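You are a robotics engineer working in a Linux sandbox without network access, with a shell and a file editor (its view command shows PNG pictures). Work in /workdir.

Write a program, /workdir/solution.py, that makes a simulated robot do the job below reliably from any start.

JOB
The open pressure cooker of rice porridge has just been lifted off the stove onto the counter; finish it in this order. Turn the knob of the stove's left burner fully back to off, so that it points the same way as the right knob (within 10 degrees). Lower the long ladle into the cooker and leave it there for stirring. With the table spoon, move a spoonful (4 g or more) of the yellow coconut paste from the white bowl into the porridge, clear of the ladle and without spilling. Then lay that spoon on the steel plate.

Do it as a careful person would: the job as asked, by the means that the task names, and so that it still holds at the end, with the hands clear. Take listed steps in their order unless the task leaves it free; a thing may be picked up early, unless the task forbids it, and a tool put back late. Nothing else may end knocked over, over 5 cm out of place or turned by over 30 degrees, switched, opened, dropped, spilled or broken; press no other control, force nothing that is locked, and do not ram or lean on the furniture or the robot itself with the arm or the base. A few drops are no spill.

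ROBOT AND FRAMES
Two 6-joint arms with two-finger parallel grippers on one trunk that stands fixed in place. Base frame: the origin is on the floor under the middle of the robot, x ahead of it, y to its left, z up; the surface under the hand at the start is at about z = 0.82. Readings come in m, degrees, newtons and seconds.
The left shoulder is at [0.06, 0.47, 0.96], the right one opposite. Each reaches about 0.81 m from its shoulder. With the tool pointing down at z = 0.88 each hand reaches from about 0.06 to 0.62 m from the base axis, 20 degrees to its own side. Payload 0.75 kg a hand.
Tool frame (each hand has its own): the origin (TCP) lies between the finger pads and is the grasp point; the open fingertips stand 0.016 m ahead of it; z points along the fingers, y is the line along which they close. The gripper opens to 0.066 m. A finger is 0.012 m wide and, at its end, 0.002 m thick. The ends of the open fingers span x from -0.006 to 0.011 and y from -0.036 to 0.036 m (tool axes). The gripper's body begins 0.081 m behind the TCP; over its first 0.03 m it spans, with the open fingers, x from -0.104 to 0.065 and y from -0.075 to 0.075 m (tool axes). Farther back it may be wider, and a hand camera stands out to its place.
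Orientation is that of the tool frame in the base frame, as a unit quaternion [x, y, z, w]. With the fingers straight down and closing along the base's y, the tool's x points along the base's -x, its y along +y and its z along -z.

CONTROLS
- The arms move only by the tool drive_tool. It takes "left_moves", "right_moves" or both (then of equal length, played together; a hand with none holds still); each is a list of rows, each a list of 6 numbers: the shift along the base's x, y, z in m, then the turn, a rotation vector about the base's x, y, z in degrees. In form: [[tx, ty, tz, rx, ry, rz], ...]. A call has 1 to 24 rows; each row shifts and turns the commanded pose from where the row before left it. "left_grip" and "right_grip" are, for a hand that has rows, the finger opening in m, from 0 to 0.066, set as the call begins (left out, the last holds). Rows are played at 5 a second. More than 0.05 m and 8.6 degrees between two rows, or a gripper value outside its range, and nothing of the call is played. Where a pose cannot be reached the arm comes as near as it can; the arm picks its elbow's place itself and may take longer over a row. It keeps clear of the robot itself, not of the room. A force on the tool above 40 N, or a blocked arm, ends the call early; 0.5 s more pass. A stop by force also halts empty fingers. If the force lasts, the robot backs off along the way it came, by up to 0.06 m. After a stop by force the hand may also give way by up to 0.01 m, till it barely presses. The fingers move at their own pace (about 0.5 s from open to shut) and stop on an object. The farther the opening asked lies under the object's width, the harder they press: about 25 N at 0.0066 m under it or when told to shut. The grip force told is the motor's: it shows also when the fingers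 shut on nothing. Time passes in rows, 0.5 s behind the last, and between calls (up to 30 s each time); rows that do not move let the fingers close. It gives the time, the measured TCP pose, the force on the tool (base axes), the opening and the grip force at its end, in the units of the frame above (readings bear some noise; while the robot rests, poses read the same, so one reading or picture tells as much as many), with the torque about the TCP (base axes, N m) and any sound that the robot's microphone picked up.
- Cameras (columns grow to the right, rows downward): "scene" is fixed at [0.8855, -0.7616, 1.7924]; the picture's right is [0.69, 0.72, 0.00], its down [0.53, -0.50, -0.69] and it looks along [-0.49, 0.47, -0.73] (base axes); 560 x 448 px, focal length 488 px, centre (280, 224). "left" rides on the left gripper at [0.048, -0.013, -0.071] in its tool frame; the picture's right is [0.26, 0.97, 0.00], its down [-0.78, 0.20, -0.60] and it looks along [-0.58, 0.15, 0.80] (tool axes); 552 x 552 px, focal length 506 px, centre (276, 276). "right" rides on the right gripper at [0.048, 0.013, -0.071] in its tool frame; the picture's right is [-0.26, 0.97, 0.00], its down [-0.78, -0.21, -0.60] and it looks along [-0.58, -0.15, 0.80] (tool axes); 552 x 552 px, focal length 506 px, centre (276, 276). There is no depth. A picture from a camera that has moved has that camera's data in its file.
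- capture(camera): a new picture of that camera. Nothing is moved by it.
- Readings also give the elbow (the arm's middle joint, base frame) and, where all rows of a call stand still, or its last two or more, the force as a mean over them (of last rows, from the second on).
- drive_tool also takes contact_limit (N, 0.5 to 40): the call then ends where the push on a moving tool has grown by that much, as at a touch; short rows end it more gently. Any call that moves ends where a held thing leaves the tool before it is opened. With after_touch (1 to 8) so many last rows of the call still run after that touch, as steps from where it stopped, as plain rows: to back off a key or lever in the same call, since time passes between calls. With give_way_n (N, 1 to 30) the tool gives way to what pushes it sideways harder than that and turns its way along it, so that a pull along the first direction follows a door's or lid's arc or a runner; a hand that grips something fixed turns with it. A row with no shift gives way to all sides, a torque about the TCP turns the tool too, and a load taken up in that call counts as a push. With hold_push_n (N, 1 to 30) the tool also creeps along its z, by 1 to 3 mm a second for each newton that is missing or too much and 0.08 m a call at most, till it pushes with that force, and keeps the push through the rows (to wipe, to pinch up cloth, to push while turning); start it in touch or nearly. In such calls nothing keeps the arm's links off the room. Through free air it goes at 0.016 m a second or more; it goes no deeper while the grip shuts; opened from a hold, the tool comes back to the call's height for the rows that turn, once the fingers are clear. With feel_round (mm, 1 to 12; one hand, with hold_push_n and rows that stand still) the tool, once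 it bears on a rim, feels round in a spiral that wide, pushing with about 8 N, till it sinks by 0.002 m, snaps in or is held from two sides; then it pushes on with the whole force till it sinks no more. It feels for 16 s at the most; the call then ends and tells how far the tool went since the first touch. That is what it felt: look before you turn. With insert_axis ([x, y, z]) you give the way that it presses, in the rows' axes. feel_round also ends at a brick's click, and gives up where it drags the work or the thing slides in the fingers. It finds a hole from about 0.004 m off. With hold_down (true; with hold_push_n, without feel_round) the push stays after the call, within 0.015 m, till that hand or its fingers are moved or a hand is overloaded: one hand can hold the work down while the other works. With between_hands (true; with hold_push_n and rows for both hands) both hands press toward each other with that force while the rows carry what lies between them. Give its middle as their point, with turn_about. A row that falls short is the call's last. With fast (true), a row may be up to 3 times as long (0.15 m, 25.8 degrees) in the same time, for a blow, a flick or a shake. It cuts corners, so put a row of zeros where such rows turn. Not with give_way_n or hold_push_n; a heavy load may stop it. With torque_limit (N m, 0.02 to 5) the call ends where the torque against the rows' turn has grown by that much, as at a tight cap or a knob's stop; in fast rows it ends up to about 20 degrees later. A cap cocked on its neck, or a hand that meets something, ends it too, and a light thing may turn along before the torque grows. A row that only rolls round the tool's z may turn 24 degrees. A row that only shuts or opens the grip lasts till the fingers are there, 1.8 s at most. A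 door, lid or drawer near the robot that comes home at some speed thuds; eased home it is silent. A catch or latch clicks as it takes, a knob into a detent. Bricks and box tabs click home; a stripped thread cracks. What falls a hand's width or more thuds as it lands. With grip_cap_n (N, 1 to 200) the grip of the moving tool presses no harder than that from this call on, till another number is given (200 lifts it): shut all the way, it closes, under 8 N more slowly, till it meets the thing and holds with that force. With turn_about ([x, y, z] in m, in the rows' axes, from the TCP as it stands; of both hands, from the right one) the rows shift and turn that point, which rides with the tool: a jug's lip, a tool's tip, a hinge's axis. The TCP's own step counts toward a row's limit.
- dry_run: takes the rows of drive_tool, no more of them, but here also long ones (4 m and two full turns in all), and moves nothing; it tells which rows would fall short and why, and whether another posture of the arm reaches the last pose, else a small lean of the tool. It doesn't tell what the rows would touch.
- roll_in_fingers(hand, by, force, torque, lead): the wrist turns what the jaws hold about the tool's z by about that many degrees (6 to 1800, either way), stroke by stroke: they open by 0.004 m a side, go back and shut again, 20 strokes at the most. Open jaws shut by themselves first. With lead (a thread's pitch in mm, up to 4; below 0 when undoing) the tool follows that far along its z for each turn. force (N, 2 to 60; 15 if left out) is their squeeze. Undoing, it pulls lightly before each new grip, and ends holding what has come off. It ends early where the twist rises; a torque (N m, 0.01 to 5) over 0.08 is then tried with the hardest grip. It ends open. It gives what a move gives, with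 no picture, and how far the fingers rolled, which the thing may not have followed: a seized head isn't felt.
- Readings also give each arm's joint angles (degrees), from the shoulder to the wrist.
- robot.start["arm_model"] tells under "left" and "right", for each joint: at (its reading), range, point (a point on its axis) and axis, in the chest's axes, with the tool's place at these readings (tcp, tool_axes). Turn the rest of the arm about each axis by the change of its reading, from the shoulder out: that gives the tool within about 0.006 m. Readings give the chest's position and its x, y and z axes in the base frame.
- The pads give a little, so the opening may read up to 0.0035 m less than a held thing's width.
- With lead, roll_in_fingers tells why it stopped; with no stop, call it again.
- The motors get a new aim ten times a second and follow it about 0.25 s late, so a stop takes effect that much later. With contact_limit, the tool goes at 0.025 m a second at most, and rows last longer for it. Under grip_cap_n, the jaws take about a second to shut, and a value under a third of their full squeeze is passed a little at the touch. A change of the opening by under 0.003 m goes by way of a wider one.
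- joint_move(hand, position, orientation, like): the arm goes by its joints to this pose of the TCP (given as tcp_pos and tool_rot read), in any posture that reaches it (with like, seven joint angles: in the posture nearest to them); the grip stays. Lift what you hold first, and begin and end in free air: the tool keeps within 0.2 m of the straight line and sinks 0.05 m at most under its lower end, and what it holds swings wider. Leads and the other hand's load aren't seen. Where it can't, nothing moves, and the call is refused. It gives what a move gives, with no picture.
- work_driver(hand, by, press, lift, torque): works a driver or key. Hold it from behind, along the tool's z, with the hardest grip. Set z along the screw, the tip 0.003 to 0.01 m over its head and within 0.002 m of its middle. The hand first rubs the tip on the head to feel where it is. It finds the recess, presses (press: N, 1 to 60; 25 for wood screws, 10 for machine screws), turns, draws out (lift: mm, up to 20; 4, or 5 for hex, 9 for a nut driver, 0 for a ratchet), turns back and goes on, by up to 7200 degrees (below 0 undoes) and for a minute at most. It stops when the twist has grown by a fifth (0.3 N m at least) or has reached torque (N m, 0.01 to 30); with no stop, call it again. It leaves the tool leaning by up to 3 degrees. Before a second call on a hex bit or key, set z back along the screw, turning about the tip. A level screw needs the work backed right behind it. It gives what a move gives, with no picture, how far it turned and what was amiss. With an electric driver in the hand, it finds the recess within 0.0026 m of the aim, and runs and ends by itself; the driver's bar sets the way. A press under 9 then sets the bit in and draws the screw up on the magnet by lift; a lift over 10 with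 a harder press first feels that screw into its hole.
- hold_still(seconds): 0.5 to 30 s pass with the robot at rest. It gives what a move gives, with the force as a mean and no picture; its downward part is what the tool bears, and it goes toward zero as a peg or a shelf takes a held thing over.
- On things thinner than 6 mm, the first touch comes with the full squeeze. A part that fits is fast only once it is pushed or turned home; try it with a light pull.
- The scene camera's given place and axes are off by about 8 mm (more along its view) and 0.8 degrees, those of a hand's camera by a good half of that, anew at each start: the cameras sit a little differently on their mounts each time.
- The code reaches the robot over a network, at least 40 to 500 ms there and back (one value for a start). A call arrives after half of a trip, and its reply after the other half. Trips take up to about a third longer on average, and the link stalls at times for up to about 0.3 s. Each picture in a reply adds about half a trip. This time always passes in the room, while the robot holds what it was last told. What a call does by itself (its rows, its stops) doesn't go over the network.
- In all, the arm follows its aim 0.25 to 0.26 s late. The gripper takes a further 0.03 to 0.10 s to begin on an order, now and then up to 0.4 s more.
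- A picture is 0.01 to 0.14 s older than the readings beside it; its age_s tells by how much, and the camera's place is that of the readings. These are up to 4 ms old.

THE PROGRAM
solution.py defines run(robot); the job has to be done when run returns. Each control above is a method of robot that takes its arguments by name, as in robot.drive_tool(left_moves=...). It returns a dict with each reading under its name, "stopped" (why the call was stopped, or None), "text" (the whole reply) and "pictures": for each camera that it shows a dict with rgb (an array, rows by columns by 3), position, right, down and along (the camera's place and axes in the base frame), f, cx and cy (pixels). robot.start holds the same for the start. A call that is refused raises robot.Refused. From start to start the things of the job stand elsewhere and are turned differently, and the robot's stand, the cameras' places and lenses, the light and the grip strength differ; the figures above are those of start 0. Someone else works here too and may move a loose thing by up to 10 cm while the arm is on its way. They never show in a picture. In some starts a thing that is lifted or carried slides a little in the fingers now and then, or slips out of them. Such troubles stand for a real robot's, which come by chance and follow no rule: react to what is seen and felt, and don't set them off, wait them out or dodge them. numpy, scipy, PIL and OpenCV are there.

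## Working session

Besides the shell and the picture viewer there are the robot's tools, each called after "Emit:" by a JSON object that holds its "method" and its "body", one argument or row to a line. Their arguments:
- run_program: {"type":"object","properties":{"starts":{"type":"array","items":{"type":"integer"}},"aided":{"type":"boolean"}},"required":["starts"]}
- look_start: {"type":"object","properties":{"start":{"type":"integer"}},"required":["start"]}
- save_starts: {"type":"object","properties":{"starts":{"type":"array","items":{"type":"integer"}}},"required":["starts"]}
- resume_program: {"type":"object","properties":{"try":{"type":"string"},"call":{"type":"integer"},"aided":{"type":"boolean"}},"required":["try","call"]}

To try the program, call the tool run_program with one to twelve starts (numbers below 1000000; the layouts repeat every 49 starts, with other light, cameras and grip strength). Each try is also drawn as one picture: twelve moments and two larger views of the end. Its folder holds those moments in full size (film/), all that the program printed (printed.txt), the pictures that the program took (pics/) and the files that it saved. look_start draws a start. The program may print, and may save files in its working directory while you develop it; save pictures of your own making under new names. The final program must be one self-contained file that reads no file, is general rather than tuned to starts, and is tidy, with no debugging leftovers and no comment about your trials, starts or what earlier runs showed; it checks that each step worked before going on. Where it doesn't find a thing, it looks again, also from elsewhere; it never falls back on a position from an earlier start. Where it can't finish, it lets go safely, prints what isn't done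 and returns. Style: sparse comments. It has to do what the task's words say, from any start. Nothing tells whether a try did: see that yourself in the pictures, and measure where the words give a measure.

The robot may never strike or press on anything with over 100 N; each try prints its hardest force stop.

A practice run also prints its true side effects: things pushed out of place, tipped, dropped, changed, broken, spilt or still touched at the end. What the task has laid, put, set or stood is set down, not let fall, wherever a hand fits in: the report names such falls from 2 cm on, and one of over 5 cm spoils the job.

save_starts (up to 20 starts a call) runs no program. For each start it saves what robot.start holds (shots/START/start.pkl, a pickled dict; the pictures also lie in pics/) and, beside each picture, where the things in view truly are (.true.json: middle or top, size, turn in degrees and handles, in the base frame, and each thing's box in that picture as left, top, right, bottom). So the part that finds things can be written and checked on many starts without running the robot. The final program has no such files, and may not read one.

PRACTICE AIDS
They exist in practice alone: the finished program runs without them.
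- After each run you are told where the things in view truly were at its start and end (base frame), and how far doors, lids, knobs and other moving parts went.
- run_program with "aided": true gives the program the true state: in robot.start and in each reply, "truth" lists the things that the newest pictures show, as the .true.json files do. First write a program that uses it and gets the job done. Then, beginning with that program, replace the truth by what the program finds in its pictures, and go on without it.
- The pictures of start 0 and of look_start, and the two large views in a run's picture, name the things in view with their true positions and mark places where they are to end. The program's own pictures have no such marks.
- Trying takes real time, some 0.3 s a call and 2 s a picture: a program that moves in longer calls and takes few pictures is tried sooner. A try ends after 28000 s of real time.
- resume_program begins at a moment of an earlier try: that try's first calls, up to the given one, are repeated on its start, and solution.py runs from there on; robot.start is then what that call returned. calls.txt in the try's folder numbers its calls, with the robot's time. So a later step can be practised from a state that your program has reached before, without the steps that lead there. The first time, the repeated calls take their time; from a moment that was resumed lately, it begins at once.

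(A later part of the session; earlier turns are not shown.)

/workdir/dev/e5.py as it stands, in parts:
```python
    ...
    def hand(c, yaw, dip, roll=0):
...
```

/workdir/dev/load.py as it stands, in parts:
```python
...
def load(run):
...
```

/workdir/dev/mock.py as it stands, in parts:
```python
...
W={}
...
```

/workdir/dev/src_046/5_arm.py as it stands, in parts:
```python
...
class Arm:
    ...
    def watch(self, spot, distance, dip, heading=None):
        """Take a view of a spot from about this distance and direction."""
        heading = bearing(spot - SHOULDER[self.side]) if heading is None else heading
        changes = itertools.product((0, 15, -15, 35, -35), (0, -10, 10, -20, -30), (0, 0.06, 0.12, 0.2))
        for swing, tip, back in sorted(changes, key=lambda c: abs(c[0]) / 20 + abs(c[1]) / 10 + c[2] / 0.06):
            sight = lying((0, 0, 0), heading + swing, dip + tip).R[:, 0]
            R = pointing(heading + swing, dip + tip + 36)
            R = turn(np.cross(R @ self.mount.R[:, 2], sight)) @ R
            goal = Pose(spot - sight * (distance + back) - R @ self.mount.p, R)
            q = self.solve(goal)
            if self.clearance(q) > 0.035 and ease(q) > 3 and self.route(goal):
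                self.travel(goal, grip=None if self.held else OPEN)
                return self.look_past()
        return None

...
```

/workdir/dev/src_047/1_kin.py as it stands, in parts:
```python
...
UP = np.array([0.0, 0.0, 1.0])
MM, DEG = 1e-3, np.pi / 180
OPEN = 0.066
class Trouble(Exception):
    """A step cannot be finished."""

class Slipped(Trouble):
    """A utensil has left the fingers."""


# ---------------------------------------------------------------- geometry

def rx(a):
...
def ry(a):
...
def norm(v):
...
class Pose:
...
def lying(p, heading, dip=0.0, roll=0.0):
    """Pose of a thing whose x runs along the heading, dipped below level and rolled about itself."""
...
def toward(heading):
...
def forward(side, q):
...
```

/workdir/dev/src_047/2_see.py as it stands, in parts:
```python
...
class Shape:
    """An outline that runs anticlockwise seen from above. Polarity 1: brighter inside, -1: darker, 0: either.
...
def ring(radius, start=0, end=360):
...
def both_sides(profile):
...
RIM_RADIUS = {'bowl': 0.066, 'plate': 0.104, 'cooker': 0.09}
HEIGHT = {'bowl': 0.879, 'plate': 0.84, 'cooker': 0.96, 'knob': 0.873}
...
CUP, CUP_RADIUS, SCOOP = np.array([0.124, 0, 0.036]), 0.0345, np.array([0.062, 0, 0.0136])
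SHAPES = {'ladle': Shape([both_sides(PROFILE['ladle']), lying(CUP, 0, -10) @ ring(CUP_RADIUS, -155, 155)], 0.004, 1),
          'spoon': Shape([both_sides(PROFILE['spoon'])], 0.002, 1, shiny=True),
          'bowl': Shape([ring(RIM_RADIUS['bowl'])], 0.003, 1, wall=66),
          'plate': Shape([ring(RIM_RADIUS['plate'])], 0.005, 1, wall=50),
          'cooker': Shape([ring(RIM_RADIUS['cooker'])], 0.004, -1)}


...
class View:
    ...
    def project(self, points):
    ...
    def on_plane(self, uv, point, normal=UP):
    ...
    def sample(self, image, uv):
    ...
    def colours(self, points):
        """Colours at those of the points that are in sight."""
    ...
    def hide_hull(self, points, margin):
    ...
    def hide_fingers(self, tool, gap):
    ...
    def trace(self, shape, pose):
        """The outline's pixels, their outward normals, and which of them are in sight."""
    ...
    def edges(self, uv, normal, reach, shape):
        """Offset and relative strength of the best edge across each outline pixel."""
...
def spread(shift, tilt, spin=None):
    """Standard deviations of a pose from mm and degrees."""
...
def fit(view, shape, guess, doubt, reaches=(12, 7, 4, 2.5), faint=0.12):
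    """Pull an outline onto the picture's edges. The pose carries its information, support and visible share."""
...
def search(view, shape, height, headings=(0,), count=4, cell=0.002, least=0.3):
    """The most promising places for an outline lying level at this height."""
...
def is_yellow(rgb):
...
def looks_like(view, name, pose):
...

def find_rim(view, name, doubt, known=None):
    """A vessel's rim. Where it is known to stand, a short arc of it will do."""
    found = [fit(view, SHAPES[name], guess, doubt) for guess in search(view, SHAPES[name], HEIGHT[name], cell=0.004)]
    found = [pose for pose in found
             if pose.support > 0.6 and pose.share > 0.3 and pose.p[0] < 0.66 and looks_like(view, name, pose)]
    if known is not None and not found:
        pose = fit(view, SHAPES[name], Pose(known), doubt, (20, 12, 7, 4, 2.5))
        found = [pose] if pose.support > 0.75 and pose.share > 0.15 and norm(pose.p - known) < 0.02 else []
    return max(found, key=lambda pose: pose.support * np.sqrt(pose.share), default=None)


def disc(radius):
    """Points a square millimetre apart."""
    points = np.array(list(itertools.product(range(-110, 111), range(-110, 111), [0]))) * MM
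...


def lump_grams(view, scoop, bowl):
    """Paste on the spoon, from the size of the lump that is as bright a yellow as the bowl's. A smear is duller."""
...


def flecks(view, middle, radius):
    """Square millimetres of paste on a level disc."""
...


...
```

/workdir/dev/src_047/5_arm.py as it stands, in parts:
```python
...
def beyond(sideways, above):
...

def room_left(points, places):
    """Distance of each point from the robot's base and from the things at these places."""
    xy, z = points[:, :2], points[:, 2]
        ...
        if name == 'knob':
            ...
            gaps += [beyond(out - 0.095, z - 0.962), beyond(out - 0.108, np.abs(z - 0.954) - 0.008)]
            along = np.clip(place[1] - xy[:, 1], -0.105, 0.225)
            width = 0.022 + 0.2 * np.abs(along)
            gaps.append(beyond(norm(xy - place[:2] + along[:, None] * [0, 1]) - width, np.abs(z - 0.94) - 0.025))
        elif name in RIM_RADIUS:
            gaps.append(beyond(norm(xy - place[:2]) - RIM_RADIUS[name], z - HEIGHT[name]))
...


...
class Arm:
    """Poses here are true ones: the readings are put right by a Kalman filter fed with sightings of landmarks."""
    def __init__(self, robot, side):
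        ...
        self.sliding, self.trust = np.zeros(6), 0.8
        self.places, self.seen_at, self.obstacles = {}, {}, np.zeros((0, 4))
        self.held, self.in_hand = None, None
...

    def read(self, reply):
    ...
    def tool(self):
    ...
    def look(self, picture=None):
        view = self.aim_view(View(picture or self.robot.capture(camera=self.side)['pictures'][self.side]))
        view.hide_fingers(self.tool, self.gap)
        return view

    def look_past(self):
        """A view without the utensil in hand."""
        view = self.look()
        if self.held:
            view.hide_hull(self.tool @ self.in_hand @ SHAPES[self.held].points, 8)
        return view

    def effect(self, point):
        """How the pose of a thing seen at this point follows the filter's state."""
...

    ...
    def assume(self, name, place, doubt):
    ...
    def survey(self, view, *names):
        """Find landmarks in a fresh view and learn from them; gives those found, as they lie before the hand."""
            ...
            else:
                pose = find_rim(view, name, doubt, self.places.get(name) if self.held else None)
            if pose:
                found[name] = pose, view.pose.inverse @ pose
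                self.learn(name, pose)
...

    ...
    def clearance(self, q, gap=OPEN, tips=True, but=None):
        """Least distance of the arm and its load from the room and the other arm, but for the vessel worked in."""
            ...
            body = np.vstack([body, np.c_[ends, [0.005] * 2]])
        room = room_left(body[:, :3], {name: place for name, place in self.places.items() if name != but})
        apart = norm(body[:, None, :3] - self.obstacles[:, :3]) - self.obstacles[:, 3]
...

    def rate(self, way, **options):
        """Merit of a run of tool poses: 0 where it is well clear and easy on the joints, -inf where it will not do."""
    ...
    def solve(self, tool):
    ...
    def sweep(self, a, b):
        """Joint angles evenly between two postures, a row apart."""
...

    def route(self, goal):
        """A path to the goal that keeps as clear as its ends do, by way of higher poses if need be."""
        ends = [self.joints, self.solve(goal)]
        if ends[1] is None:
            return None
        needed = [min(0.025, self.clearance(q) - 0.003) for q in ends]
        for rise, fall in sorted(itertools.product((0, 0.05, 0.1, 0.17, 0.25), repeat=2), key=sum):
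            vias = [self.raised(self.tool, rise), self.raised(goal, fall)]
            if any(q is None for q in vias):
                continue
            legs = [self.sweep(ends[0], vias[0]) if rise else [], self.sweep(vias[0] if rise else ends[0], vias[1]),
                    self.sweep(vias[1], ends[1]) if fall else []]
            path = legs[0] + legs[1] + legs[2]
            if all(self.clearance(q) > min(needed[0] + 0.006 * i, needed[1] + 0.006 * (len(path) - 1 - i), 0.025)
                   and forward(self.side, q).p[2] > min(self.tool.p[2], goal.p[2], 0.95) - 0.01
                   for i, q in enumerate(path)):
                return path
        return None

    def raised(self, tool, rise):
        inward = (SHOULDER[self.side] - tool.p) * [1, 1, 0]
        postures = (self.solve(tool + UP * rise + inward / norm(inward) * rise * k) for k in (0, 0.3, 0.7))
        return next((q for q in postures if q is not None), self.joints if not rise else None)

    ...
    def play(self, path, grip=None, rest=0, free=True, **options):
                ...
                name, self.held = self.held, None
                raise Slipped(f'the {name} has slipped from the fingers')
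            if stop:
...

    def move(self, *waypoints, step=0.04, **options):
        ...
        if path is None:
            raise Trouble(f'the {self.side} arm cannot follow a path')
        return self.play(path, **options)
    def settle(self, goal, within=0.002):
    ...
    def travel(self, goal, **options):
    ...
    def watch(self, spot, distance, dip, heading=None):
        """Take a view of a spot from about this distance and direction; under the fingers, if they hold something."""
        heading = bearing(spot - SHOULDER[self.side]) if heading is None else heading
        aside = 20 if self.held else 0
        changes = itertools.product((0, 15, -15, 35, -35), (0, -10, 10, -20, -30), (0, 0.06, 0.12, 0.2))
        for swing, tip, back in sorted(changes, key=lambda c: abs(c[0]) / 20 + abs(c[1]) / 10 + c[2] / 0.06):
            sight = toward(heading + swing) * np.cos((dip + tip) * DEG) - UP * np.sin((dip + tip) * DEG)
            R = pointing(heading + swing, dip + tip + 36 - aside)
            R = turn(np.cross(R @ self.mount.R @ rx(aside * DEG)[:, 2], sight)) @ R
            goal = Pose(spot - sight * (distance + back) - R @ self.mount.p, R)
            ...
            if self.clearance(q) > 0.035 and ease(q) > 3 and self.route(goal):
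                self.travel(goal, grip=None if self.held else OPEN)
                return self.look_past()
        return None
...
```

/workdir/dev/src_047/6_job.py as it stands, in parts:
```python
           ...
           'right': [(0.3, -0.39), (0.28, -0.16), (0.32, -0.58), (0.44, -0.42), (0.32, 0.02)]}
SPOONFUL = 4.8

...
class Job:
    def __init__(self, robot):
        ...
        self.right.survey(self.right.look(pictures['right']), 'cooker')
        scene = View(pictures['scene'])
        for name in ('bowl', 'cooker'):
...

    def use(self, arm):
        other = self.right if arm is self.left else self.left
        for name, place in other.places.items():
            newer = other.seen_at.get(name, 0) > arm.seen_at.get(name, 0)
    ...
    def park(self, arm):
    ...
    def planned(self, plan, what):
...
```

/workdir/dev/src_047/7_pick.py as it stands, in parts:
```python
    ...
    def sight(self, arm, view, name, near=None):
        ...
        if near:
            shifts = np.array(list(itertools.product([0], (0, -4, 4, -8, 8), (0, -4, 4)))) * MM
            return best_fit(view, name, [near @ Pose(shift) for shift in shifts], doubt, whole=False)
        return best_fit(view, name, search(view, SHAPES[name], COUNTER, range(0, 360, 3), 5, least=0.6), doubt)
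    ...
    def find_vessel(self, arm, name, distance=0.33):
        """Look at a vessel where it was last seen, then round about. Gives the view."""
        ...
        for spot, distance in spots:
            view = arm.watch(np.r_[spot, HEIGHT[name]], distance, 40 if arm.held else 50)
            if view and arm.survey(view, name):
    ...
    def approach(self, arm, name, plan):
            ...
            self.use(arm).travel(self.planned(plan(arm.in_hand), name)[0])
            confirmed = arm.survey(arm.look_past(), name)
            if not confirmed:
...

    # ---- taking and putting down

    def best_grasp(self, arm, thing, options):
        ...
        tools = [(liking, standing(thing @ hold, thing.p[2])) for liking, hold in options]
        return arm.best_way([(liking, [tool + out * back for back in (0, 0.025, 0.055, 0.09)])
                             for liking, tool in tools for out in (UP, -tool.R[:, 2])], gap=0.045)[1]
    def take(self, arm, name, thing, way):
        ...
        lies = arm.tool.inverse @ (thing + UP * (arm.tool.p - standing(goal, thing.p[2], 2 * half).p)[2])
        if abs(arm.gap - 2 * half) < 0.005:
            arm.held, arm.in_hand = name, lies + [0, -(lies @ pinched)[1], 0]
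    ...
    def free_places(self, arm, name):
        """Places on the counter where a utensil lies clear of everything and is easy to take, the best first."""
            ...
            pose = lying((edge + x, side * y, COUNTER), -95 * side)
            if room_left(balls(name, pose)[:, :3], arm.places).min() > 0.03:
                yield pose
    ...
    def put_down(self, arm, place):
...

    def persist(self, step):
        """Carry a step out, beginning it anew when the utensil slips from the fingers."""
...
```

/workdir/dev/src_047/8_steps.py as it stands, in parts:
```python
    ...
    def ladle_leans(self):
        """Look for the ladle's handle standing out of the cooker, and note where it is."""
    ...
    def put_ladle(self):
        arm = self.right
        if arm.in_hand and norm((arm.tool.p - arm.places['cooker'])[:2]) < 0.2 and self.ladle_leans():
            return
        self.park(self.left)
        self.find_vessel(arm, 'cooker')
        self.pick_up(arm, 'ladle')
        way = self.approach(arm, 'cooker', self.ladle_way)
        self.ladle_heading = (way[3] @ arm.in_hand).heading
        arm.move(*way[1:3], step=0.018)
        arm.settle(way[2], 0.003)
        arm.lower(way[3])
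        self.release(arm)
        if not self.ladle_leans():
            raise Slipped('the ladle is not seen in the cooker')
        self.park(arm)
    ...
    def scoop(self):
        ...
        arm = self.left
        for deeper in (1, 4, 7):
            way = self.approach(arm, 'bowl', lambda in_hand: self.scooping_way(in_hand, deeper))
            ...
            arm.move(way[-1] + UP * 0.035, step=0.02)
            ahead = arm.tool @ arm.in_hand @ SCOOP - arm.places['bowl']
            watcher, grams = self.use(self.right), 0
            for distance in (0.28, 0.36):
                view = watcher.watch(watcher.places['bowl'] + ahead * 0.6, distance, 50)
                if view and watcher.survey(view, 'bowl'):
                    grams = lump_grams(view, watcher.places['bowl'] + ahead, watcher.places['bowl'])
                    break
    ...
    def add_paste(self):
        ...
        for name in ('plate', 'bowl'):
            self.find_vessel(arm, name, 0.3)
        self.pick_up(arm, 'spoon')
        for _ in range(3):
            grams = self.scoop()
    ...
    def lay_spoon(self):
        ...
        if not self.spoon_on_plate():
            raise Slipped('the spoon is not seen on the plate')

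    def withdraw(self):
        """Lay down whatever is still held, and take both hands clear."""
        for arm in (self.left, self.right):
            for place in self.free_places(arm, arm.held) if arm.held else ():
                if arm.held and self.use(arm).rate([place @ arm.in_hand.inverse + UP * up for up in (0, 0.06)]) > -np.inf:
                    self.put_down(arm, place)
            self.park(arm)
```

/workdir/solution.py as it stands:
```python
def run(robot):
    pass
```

```bash
cd /workdir; cat > dev/p1.py <<'E'
import re
def sub(f,a,b):
    p='/workdir/src/'+f; s=open(p).read(); assert s.count(a)==1,(f,a,s.count(a)); open(p,'w').write(s.replace(a,b))
def between(f,a,b,new):
    p='/workdir/src/'+f; s=open(p).read(); i=s.index(a); j=s.index(b,i+1) if b else len(s); open(p,'w').write(s[:i]+new+s[j:])
E
cat > dev/e1.py <<'E'
exec(open('/workdir/dev/p1.py').read())
sub('2_see.py',"""          'cooker': Shape([ring(RIM_RADIUS['cooker'])], 0.004, -1)}
""","""          'cooker': Shape([ring(RIM_RADIUS['cooker'])], 0.004, -1),
          'handles': Shape([both_sides(np.array(profile) * MM) for profile in (
              [(266, 0, -10), (262, 12, -10), (250, 16, -10), (185, 16, -10), (105, 23, -10)],
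              [(-140, 0, -10), (-136, 15, -10), (-105, 20, -10)])], 0.004)}
""")
between('2_see.py','def find_rim(','def disc(','''def find_rim(view, name, doubt, near=None):
    guesses = search(view, SHAPES[name], HEIGHT[name], cell=0.004) + ([] if near is None else [Pose(near)])
    found = [fit(view, SHAPES[name], guess, doubt) for guess in guesses if near is None or norm(guess.p - near) < 0.16]
    found = [pose for pose in found
             if pose.support > 0.6 and pose.share > 0.3 and pose.p[0] < 0.66 and looks_like(view, name, pose)]
    return max(found, key=lambda pose: pose.support * np.sqrt(pose.share), default=None)


def confirm_rim(view, name, doubt, place):
    """Where a vessel is known to stand, a short arc of its rim will do."""
    pose = fit(view, SHAPES[name], Pose(place), doubt, (20, 12, 7, 4, 2.5))
    return pose if pose.support > 0.75 and pose.share > 0.15 and norm(pose.p - place) < 0.015 else None


def handle_heading(view, cooker, expected):
    """The way that the cooker's long handle points."""
    def score(swing):
        uv, normal, seen = view.trace(SHAPES['handles'], lying(cooker, expected + swing))
        strength = view.edges(uv, normal, 2.5, SHAPES['handles'])[1]
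        return (np.tanh(strength / 0.25) * seen).mean() - 0.002 * abs(swing)

    return expected + max(range(-60, 61, 2), key=score)


''')
between('2_see.py','def lump_grams(','def flecks(','''def lump_grams(view, spoon, bowl):
    """Paste on the spoon, from the length of the oval lump that is as bright as the bowl's. A smear is duller."""
    paste = view.colours(bowl + disc(0.035) - UP * 0.03)
    level = np.median(paste[is_yellow(paste), 1]) if is_yellow(paste).any() else 220
    view.hide_hull(bowl + ring(RIM_RADIUS['bowl']), 0)
    rgb = cv2.GaussianBlur(view.rgb, (0, 0), 0.7)
    grey, green, yellow = rgb.mean(2) / level, rgb[..., 1] / level, is_yellow(rgb) * view.free
    scoop = spoon @ SCOOP
    sight = (scoop - view.pose.p) / norm(scoop - view.pose.p)
    arc = ring(1, -5, 185)[::9]
    outward = arc * [0.6, 1, 0] / norm(arc * [0.6, 1, 0])[:, None] * 0.9 * MM
    middles = np.array(list(itertools.product(range(-16, 28), np.arange(-12, 12, 0.7), [0])))[:, None] * MM
    best = (0.4, 0)
    for tilt, half in itertools.product((-4, 8), np.arange(7, 21, 0.75) * MM):
        up = np.cross(spoon.R @ ry(-tilt * DEG)[:, 0], sight)
        up *= np.sign(up[2]) / norm(up)
        along = np.cross(up, sight)
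        plane = Pose(scoop, np.c_[along * np.sign(along @ spoon.R[:, 0]), up, sight])
        oval = arc * [half, 0.6 * half, 0]
        inner, outer, core = (view.project(plane @ (middles + points)) for points in (oval - outward, oval + outward, oval / 2))
        edge = np.clip((view.sample(grey, inner) - view.sample(grey, outer)) / 0.1, 0, 1)
        bright = np.clip((view.sample(green, inner) - 0.72) / 0.12, 0, 1)
        best = max(best, (((edge * bright).mean(1) * view.sample(yellow, core).mean(1)).max(), half))
    return (best[1] / 0.008) ** 3


''')
sub('3_knob.py','def room_left(points, places):','def room_left(points, places, handle):')
sub('3_knob.py',"from the things at these places.","from the things at these places, given the heading of the cooker's handle.")
sub('3_knob.py',"""            along = np.clip(place[1] - xy[:, 1], -0.105, 0.225)
            width = 0.022 + 0.2 * np.abs(along)
            gaps.append(beyond(norm(xy - place[:2] + along[:, None] * [0, 1]) - width, np.abs(z - 0.94) - 0.025))
""","""            along = np.clip((points - place) @ toward(handle), -0.12, 0.25)
            aside = norm((points - place - along[:, None] * toward(handle))[:, :2])
            gaps.append(beyond(aside - 0.025, np.abs(z - 0.94) - 0.025))
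""")
sub('5_arm.py',"self.places, self.seen_at, self.obstacles = {}, {}, np.zeros((0, 4))","self.places, self.seen_at, self.handle, self.obstacles = {}, {}, -114, np.zeros((0, 4))")
sub('5_arm.py',"""            else:
                pose = find_rim(view, name, doubt, self.places.get(name) if self.held else None)
""","""            else:
                pose = confirm_rim(view, name, doubt, self.places[name]) if self.held else find_rim(view, name, doubt)
""")
sub('5_arm.py',"for name, place in self.places.items() if name != but})","for name, place in self.places.items() if name != but}, self.handle)")
between('5_arm.py','    def route(','    def raised(','''    def route(self, goal):
        """A path to the goal that keeps as clear as its ends do, by way of higher poses if need be.

        A utensil is first drawn out from under what overhangs it."""
        ends = [self.joints, self.solve(goal)]
        if ends[1] is None:
            return None
        needed = [min(0.025, self.clearance(q) - 0.003) for q in ends]
        lowest = min(self.tool.p[2], goal.p[2], 0.95) - 0.01
        outs = [self.tool + toward(heading) * far for far in (0.02, 0.04, 0.07) for heading in range(0, 360, 45)]
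        heights = sorted(itertools.product((0, 0.05, 0.1, 0.17, 0.25), repeat=2), key=sum)
        for out, (rise, fall) in itertools.product([None] + (outs if self.held and lowest < 0.94 else []), heights):
            vias = [(out, 0)] * bool(out) + [(out or self.tool, rise)] * bool(rise) + [(goal, fall)] * bool(fall)
            stops = [ends[0], *(self.raised(*via) for via in vias), ends[1]]
            if any(q is None for q in stops):
                continue
            path = [q for a, b in zip(stops, stops[1:]) for q in self.sweep(a, b)]
            if all(self.clearance(q) > min(needed[0] + 0.006 * i, needed[1] + 0.006 * (len(path) - 1 - i), 0.025)
                   and forward(self.side, q).p[2] > lowest for i, q in enumerate(path)):
                return path
        return None

''')
sub('5_arm.py',"None), self.joints if not rise else None)","None), None)")
sub('5_arm.py','''from about this distance and direction; under the fingers, if they hold something."""''','''from about this distance and direction."""''')
sub('5_arm.py',"        aside = 20 if self.held else 0\n","")
sub('5_arm.py',"dip + tip + 36 - aside)","dip + tip + 36)")
sub('5_arm.py',"R @ self.mount.R @ rx(aside * DEG)[:, 2]","R @ self.mount.R[:, 2]")
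sub('5_arm.py',"""                self.travel(goal, grip=None if self.held else OPEN)
                return self.look_past()""","""                self.travel(goal, grip=OPEN)
                return self.look()""")
sub('5_arm.py','''    def look_past(self):
        """A view without the utensil in hand."""
        view = self.look()
        if self.held:
''','''        if self.held:
''')
sub('5_arm.py',"""        view.hide_fingers(self.tool, self.gap)
        return view

""","""        view.hide_fingers(self.tool, self.gap)
""")
sub('5_arm.py','''    def effect(self, point):''','''    def hide_from(self, view):
        """Leave out of another camera's view what the arm and its load cover."""
        body = self.body(self.joints, self.gap)
        for part in (body[:-7], body[-7:]):
            view.hide_hull((part[:, None, :3] + part[:, None, 3:] * ring(1)[::20] @ view.pose.R.T).reshape(-1, 3), 2)

    def effect(self, point):''')
between('6_job.py',"        scene = View(pictures['scene'])","    def use(",'''        self.overseen, self.in_cooker, self.ladle_heading, self.added = {}, np.zeros((0, 4)), 50, 0
        for name in ('cooker', 'bowl'):
            self.oversee(name, pictures['scene'])

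    def other(self, arm):
        return self.right if arm is self.left else self.left

    def oversee(self, name, picture=None):
        """Follow a vessel with the scene camera, which tells a move better than a place. Gives whether it is in sight."""
        view = View(picture or self.robot.capture(camera='scene')['pictures']['scene'])
        arms, before = (self.left, self.right), self.overseen.get(name)
        for arm in arms:
            arm.hide_from(view)
        near = next((arm.places[name] for arm in arms if name in arm.places), None) if before is None else before
        pose = find_rim(view, name, spread([30, 30, 12], 2), near)
        if pose is None:
            return False
        place = self.overseen[name] = view.on_plane(view.project(pose.p), UP * HEIGHT[name])
        for arm in arms:
            if name not in arm.places:
                arm.assume(name, place, 0.03)
            elif before is not None and norm(place - before) > 0.012 and norm(arm.places[name] - before) < norm(arm.places[name] - place) + 0.01:
                arm.assume(name, arm.places[name] + place - before, 0.006)
        if name == 'cooker' and (before is None or norm(place - before) > 0.012):
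            self.left.handle = self.right.handle = handle_heading(view, pose.p, self.left.handle)
        return True

''')
sub('6_job.py',"        other = self.right if arm is self.left else self.left\n        for name","        other = self.other(arm)\n        for name")
sub('6_job.py',"SPOONFUL = 4.8","SPOONFUL = 4.5")
sub('7_pick.py',"""            shifts = np.array(list(itertools.product([0], (0, -4, 4, -8, 8), (0, -4, 4)))) * MM
""","""            # From close by and behind, the place along the handle hardly shows.
            doubt[:3], doubt[:, :3] = 0, 0
            doubt[:3, :3] = near.R @ np.diag([1.0, 8, 5]) ** 2 @ near.R.T * MM ** 2
            shifts = np.array(list(itertools.product([0], (0, -4, 4, -8, 8), (0, -4, 4)))) * MM
""")
sub('7_pick.py',"distance, 40 if arm.held else 50)","distance, 50)")
between('7_pick.py',"            confirmed = arm.survey(","    # ---- taking",'''            overseen = self.oversee(name)
            if not arm.survey(arm.look(), name) and not overseen:
                self.find_vessel(self.other(arm), name, 0.38)
            if norm(self.use(arm).places[name] - before) < 0.015:
                return self.planned(plan(arm.in_hand), name)
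        raise Trouble(f'the {name} does not stay in its place')

''')
sub('7_pick.py',"(0, 0.025, 0.055, 0.09)","(0, 0.025, 0.048, 0.09)")
sub('7_pick.py',"if abs(arm.gap - 2 * half) < 0.005:","if -0.0016 < arm.gap - 2 * half < 0.003:")
sub('7_pick.py',"arm.places).min() > 0.03","arm.places, arm.handle).min() > 0.03")
between('7_pick.py',"    def persist(",None,'''    def withdraw(self):
        """Lay down whatever is still held, and take both hands clear."""
        for arm in (self.left, self.right):
            for place in self.free_places(arm, arm.held) if arm.held else ():
                way = [place @ arm.in_hand.inverse + UP * up for up in (0, 0.06)]
                if self.use(arm).rate(way, but='counter') > -np.inf and arm.route(way[1]):
                    self.put_down(arm, place)
                    break
            self.park(arm)

    def persist(self, step):
        """Carry a step out, beginning it anew with empty hands when it goes wrong."""
        for attempt in range(4):
            try:
                if attempt:
                    self.withdraw()
                return step()
            except Trouble as why:
                if attempt == 3:
                    raise
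                print(f'Trying again: {why}.')
''')
between('8_steps.py',"\n    def withdraw(",None,"")
sub('8_steps.py',"""        if arm.in_hand and norm((arm.tool.p - arm.places['cooker'])[:2]) < 0.2 and self.ladle_leans():""","""        if arm.in_hand and self.ladle_leans():""")
sub('8_steps.py',"""        self.find_vessel(arm, 'cooker')
""","""        self.oversee('cooker')
        self.find_vessel(arm, 'cooker')
""")
sub('8_steps.py',"""        arm.move(*way[1:3], step=0.018)
        arm.settle(way[2], 0.003)
""","""        if arm.move(*way[1:3], step=0.018) or norm(arm.tool.p - way[2].p) > 0.014:
            arm.move(*way[1::-1], step=0.018)
            raise Trouble('the ladle does not go into the cooker')
""")
sub('8_steps.py',"raise Slipped('the ladle is not seen","raise Trouble('the ladle is not seen")
sub('8_steps.py',"raise Slipped('the spoon is not seen","raise Trouble('the spoon is not seen")
sub('8_steps.py',"for deeper in (1, 4, 7):","for deeper in (2.5, 6, 9):")
sub('8_steps.py',"""            ahead = arm.tool @ arm.in_hand @ SCOOP - arm.places['bowl']
""","""            spoon = arm.tool @ arm.in_hand - arm.places['bowl']
""")
sub('8_steps.py',"watcher.places['bowl'] + ahead * 0.6","watcher.places['bowl'] + spoon @ SCOOP * 0.6")
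sub('8_steps.py',"lump_grams(view, watcher.places['bowl'] + ahead, ","lump_grams(view, spoon + watcher.places['bowl'], ")
sub('8_steps.py',"""            self.find_vessel(arm, name, 0.3)
""","""            self.find_vessel(arm, name, 0.3)
            self.oversee(name)
""")
sub('1_kin.py','''

class Slipped(Trouble):
    """A utensil has left the fingers."""
''','')
sub('5_arm.py',"raise Slipped(","raise Trouble(")
E
python3 dev/e1.py; cat dev/t18.py; cd dev; cat > t42.py <<'E'
exec(open('/workdir/dev/load.py').read())
for o in pickle.load(open('lumps.pkl','rb')):
    t=time.time(); s=lying(o['scoop'],o['yaw'])@Pose(-SCOOP); g=lump_grams(View(o['pic']),s,o['bowl']); print(f"{o['run'][1:3]}.{o['run'][9:]}.{o['i']} {o['w'] or ''} {g:.1f}",end=' | ')
print(time.time()-t)
E
python3 t42.py
```

```text
exec(open('/workdir/dev/mock.py').read())
import traceback
for i in map(int,sys.argv[1:]):
    r,job=world(i); t0=time.time(); W['angle']=0
    try:
        for step in (job.turn_knob_off,job.put_ladle,job.add_paste,job.lay_spoon,job.withdraw): step()
        print(i,'ok',round(r.t),W['notes'],round(time.time()-t0,1))
    except Trouble as e: print(i,'FAIL',step.__name__,e,W['notes'],[f.name+':'+str(f.lineno) for f in traceback.extract_tb(e.__traceback__)][1:])
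30.14.107  2.0 | 30.16.74  6.9 | 30.5.75  11.9 | 33.15.13  0.0 | 34.15.4  0.0 | 34.15.9  0.0 | 34.15.12  2.4 | 34.15.15  2.4 | 34.15.18  2.4 | 34.15.21  0.7 | 34.15.24  0.0 | 37.12.24  0.0 | 37.12.30  0.0 | 37.15.24  0.0 | 37.15.31  9.2 | 38.12.26  0.0 | 38.12.33  6.0 | 38.6.24  0.0 | 38.6.31  11.9 | 39.0.63  0.7 | 39.13.110  6.9 | 39.2.71  0.9 | 39.3.81  3.6 | 39.4.79  2.0 | 39.8.102  2.4 | 47.1.67 7 4.3 | 47.1.75  5.1 | 47.1.83  10.5 | 47.19.63  4.3 | 47.19.71  4.3 | 47.19.79  10.5 | 47.21.72  13.4 | 47.22.62 8 9.2 | 47.22.71  5.1 | 47.22.80  3.6 | 47.22.97  6.0 | 47.22.106  10.5 | 47.22.114  6.0 | 47.25.70 9 8.0 | 47.26.60 10 10.5 | 47.26.68  11.9 | 47.27.74  5.1 | 47.27.83 6 3.6 | 47.27.92  16.8 | 47.28.58 2 0.7 | 47.28.66  3.0 | 47.28.74 5 3.6 | 47.28.94  0.9 | 47.28.103  3.0 | 47.28.112  11.9 | 0.3409919738769531Traceback (most recent call last):
  File "/workdir/dev/e1.py", line 60, in <module>
    sub('3_knob.py','def room_left(points, places):','def room_left(points, places, handle):')
    ~~~^^^^^^^^^^^^^^^^^^^^^^^^^^^^^^^^^^^^^^^^^^^^^^^^^^^^^^^^^^^^^^^^^^^^^^^^^^^^^^^^^^^^^^^
  File "<string>", line 3, in sub
AssertionError: ('3_knob.py', 'def room_left(points, places):', 0)
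```

```bash
cd /workdir; cp dev/src_047/* src/; sed -i "s/'3_knob.py'/'5_arm.py'/" dev/e1.py; python3 dev/e1.py; cat dev/mock.py
```

```text
exec(open('/workdir/dev/load.py').read())
S0=start(5)
find_mount=lambda pic,side,gap: MOUNT[side]
class Robot:
    Refused=ValueError
    def __init__(s,S): s.start=S; s.q={k:joints(S,k) for k in SIGN}; s.cmd={k:forward(k,s.q[k]) for k in SIGN}; s.gap={k:.066 for k in SIGN}; s.t=0; s.log=[]
    def drive_tool(s,**k):
        side='left' if 'left_moves' in k else 'right'; rows=k[side+'_moves']; s.t+=len(rows)*.2+.8
        if side+'_grip' in k:
            s.gap[side]=k[side+'_grip']
            if s.gap[side]==0: s.gap[side]=W.get('width',0)
        stop=None; arm=getattr(W['job'],side)
        for r in rows:
            s.cmd[side]=s.cmd[side].nudged(np.array(r)*[1,1,1,DEG,DEG,DEG]); q=solve_joints(side,s.cmd[side])
            if q is None: print('   unreachable row'); continue
            s.q[side]=q
            if W.get('loaded') and side=='left': W['tilt']=max(W['tilt'],np.degrees(np.arccos((s.cmd[side]@arm.in_hand).R[2,2])))
        return {side+'_joint angles':np.insert(s.q[side]/DEG*SIGN[side],2,0),side+'_finger_gap':s.gap[side],'stopped':stop,side+'_force':[0,0,0]}
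trailing=lambda side,q,sl: np.zeros(6)
W={}
class V:
    def __init__(s,arm): s.pose=arm.tool@arm.mount
    def sees(s,p): c=s.pose.inverse@p; return c[2]>0 and abs(c[0]/c[2])<.4 and abs(c[1]/c[2])<.6
Arm.look=Arm.look_past=lambda self,pic=None: V(self)
def survey(self,view,*names):
    f={}
    for n in names:
        if n in W['places'] and view.sees(W['places'][n]):
            self.assume(n,W['places'][n],.005); f[n]=Pose(W['places'][n]); f[n].angle=W['angle']
    return f
Arm.survey=survey
def touch(self,goal,beyond=7): self.move(goal,step=.004)
Arm.touch=touch
def sight(self,arm,view,name,near=None):
    W['width']=.022 if name=='ladle' else .009
    return W[name] if near or view.sees(W[name].p) else None
Job.sight=sight
_rel=Job.release
def release(self,arm): W[arm.held]=arm.tool@arm.in_hand; W['notes'].append('rel '+arm.held); _rel(self,arm)
Job.release=release
find_rim=lambda *a: None
def world(i,rng=None):
    l=layout(i); W.clear(); W.update(angle=90,tilt=0,notes=[])
    W['places']={'cooker':np.r_[l['cooker'],.96],'bowl':np.r_[l['bowl'],.879],'knob':l['knob'],'plate':np.r_[l['plate'],.84]}
    W['ladle']=lying(np.r_[l['ladle'][:2],COUNTER],l['ladle'][2]+180); W['spoon']=lying(np.r_[l['spoon'][:2],COUNTER],l['spoon'][2])
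    r=Robot(start(i)); job=Job(r); W['job']=job
    for a in (job.left,job.right):
        for n in ('cooker','bowl'): a.assume(n,W['places'][n],.01)
    job.left.assume('knob',l['knob'],.01)
    return r,job

Job.ladle_leans=lambda self: (self.park(self.right), self.find_vessel(self.left,'cooker',.38), self.find_vessel(self.right,'cooker',.38), setattr(self,'in_cooker',balls('ladle',W['ladle']-self.right.places['cooker'])+[0,0,0,.015]))
lump_grams=lambda *a: 7
flecks=lambda *a: 100
V.hide_hull=lambda *a: None
```

```bash
cd /workdir/dev; cat >> mock.py <<'E'
Job.oversee=lambda self,name,picture=None: True
_world=world
def world(i,rng=None):
    r,job=_world(i); T={t['name']:t for f in glob.glob(f'/workdir/shots/{i}/pics/*.true.json') for t in json.load(open(f)) if 'centre' in t} if isinstance(json.load(open(glob.glob(f'/workdir/shots/{i}/pics/*.true.json')[0])),list) else {t['name']:t for f in glob.glob(f'/workdir/shots/{i}/pics/*.true.json') for t in json.load(open(f))['things'] if 'centre' in t}
    job.left.handle=job.right.handle=T['pressure cooker']['yaw']-114; return r,job
_route=Arm.route
def route(self,goal):
    p=_route(self,goal)
    if p and self.held and self.tool.p[2]<.93:
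        d=(forward(self.side,p[0]).p-self.tool.p)*1e3
        if norm(d[:2])>2*abs(d[2]): W['notes'].append(f'out {d[:2].round()}')
    return p
Arm.route=route
E
sed -i 's/if name in self.places else None)/&/' ../src/5_arm.py; (python3 t18.py $(seq 0 2 39) > a.txt & python3 t18.py $(seq 1 2 39) > b.txt; wait); cat a.txt b.txt | sort -n | sed "s/'rel ladle'/L/;s/'rel spoon'/S/g" | tr '\n' '|'
```

```text
0 FAIL put_ladle the ladle cannot be picked up [] ['put_ladle:1323', 'pick_up:1216']|1 FAIL put_ladle the ladle cannot be picked up [] ['put_ladle:1323', 'pick_up:1216']|2 FAIL put_ladle the ladle cannot be picked up [] ['put_ladle:1323', 'pick_up:1216']|3 FAIL put_ladle the ladle cannot be picked up [] ['put_ladle:1323', 'pick_up:1216']|4 FAIL put_ladle the ladle cannot be picked up [] ['put_ladle:1323', 'pick_up:1216']|5 FAIL put_ladle the ladle cannot be picked up [] ['put_ladle:1323', 'pick_up:1216']|6 FAIL put_ladle the ladle cannot be picked up [] ['put_ladle:1323', 'pick_up:1216']|7 FAIL put_ladle the ladle cannot be picked up [] ['put_ladle:1323', 'pick_up:1216']|8 FAIL put_ladle the ladle cannot be picked up [] ['put_ladle:1323', 'pick_up:1216']|9 FAIL put_ladle the ladle cannot be picked up [] ['put_ladle:1323', 'pick_up:1216']|10 FAIL put_ladle the ladle cannot be picked up [] ['put_ladle:1323', 'pick_up:1216']|11 FAIL put_ladle the ladle cannot be picked up [] ['put_ladle:1323', 'pick_up:1216']|12 FAIL put_ladle the ladle cannot be picked up [] ['put_ladle:1323', 'pick_up:1216']|13 FAIL put_ladle the ladle cannot be picked up [] ['put_ladle:1323', 'pick_up:1216']|14 FAIL put_ladle the ladle cannot be picked up [] ['put_ladle:1323', 'pick_up:1216']|15 FAIL put_ladle the ladle cannot be picked up [] ['put_ladle:1323', 'pick_up:1216']|16 FAIL put_ladle the ladle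 cannot be picked up [] ['put_ladle:1323', 'pick_up:1216']|17 FAIL put_ladle the ladle cannot be picked up [] ['put_ladle:1323', 'pick_up:1216']|18 FAIL put_ladle the ladle cannot be picked up [] ['put_ladle:1323', 'pick_up:1216']|19 FAIL put_ladle the ladle cannot be picked up [] ['put_ladle:1323', 'pick_up:1216']|20 FAIL put_ladle the ladle cannot be picked up [] ['put_ladle:1323', 'pick_up:1216']|21 FAIL put_ladle the ladle cannot be picked up [] ['put_ladle:1323', 'pick_up:1216']|22 FAIL put_ladle the ladle cannot be picked up [] ['put_ladle:1323', 'pick_up:1216']|23 FAIL put_ladle the ladle cannot be picked up [] ['put_ladle:1323', 'pick_up:1216']|24 FAIL put_ladle the ladle cannot be picked up [] ['put_ladle:1323', 'pick_up:1216']|25 FAIL put_ladle the ladle cannot be picked up [] ['put_ladle:1323', 'pick_up:1216']|26 FAIL put_ladle the ladle cannot be picked up [] ['put_ladle:1323', 'pick_up:1216']|27 FAIL put_ladle the ladle cannot be picked up [] ['put_ladle:1323', 'pick_up:1216']|28 FAIL put_ladle the ladle cannot be picked up [] ['put_ladle:1323', 'pick_up:1216']|29 FAIL put_ladle the ladle cannot be picked up [] ['put_ladle:1323', 'pick_up:1216']|30 FAIL put_ladle the ladle cannot be picked up [] ['put_ladle:1323', 'pick_up:1216']|31 FAIL put_ladle the ladle cannot be picked up [] ['put_ladle:1323', 'pick_up:1216']|32 FAIL put_ladle the ladle cannot be picked up [] ['put_ladle:1323', 'pick_up:1216']|33 FAIL put_ladle the ladle cannot be picked up [] ['put_ladle:1323', 'pick_up:1216']|34 FAIL put_ladle the ladle cannot be picked up [] ['put_ladle:1323', 'pick_up:1216']|35 FAIL put_ladle the ladle cannot be picked up [] ['put_ladle:1323', 'pick_up:1216']|36 FAIL put_ladle the ladle cannot be picked up [] ['put_ladle:1323', 'pick_up:1216']|37 FAIL put_ladle the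 ladle cannot be picked up [] ['put_ladle:1323', 'pick_up:1216']|38 FAIL put_ladle the ladle cannot be picked up [] ['put_ladle:1323', 'pick_up:1216']|39 FAIL put_ladle the ladle cannot be picked up [] ['put_ladle:1323', 'pick_up:1216']|
```

```bash
cd /workdir; ls; ls src dev; wc -l src/*; cat dev/mk.sh
```

```text
__pycache__
dev
pics
runs
shots
solution.py
src
start0
dev:
a.txt
a1.py
a2.py
a3.py
a4.py
a5.py
a6.py
a7.py
b.txt
b1.py
b2.py
b3.py
b4.py
dbg.py
dials.pkl
e1.py
e2.py
e3.py
e4.py
e5.py
e6.py
e7.py
e8.py
e9.py
kin.py
ladle.pkl
lay.py
load.py
lumps.pkl
m0.png
m1.png
mk.sh
mock.py
mont.py
p1.py
poses.pkl
res.py
spoon.pkl
src_039
src_046
src_047
t1.py
t10.py
t11.py
t12.py
t13.py
t14.py
t15.py
t16.py
t17.py
t18.py
t19.py
t2.py
t20.py
t21.py
t22.py
t23.py
t24.py
t25.py
t26.py
t27.py
t28.py
t29.py
t3.py
t30.py
t31.py
t32.py
t33.py
t34.py
t35.py
t36.py
t37.py
t38.py
t4.py
t40.py
t41.py
t42.py
t43.py
t44.py
t45.py
t46.py
t47.py
t48.py
t49.py
t5.py
t50.py
t6.py
t7.py
t8.py
t9.py
tab.py
vis0.py
wedge.py
x1.py
x10.py
x2.py
x3.py
x4.py
x5.py
x6.py
x7.py
x8.py
x9.py
xarm.py
xlib.py

src:
1_kin.py
2_see.py
3_knob.py
5_arm.py
6_job.py
7_pick.py
8_steps.py
9_run.py
  156 src/1_kin.py
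  337 src/2_see.py
   95 src/3_knob.py
  373 src/5_arm.py
  159 src/6_job.py
  156 src/7_pick.py
  163 src/8_steps.py
   16 src/9_run.py
 1455 total
#!/bin/sh
cd /workdir; cat src/[0-8]*.py dev/dbg.py dev/$1.py > solution.py; python3 -m py_compile solution.py
```

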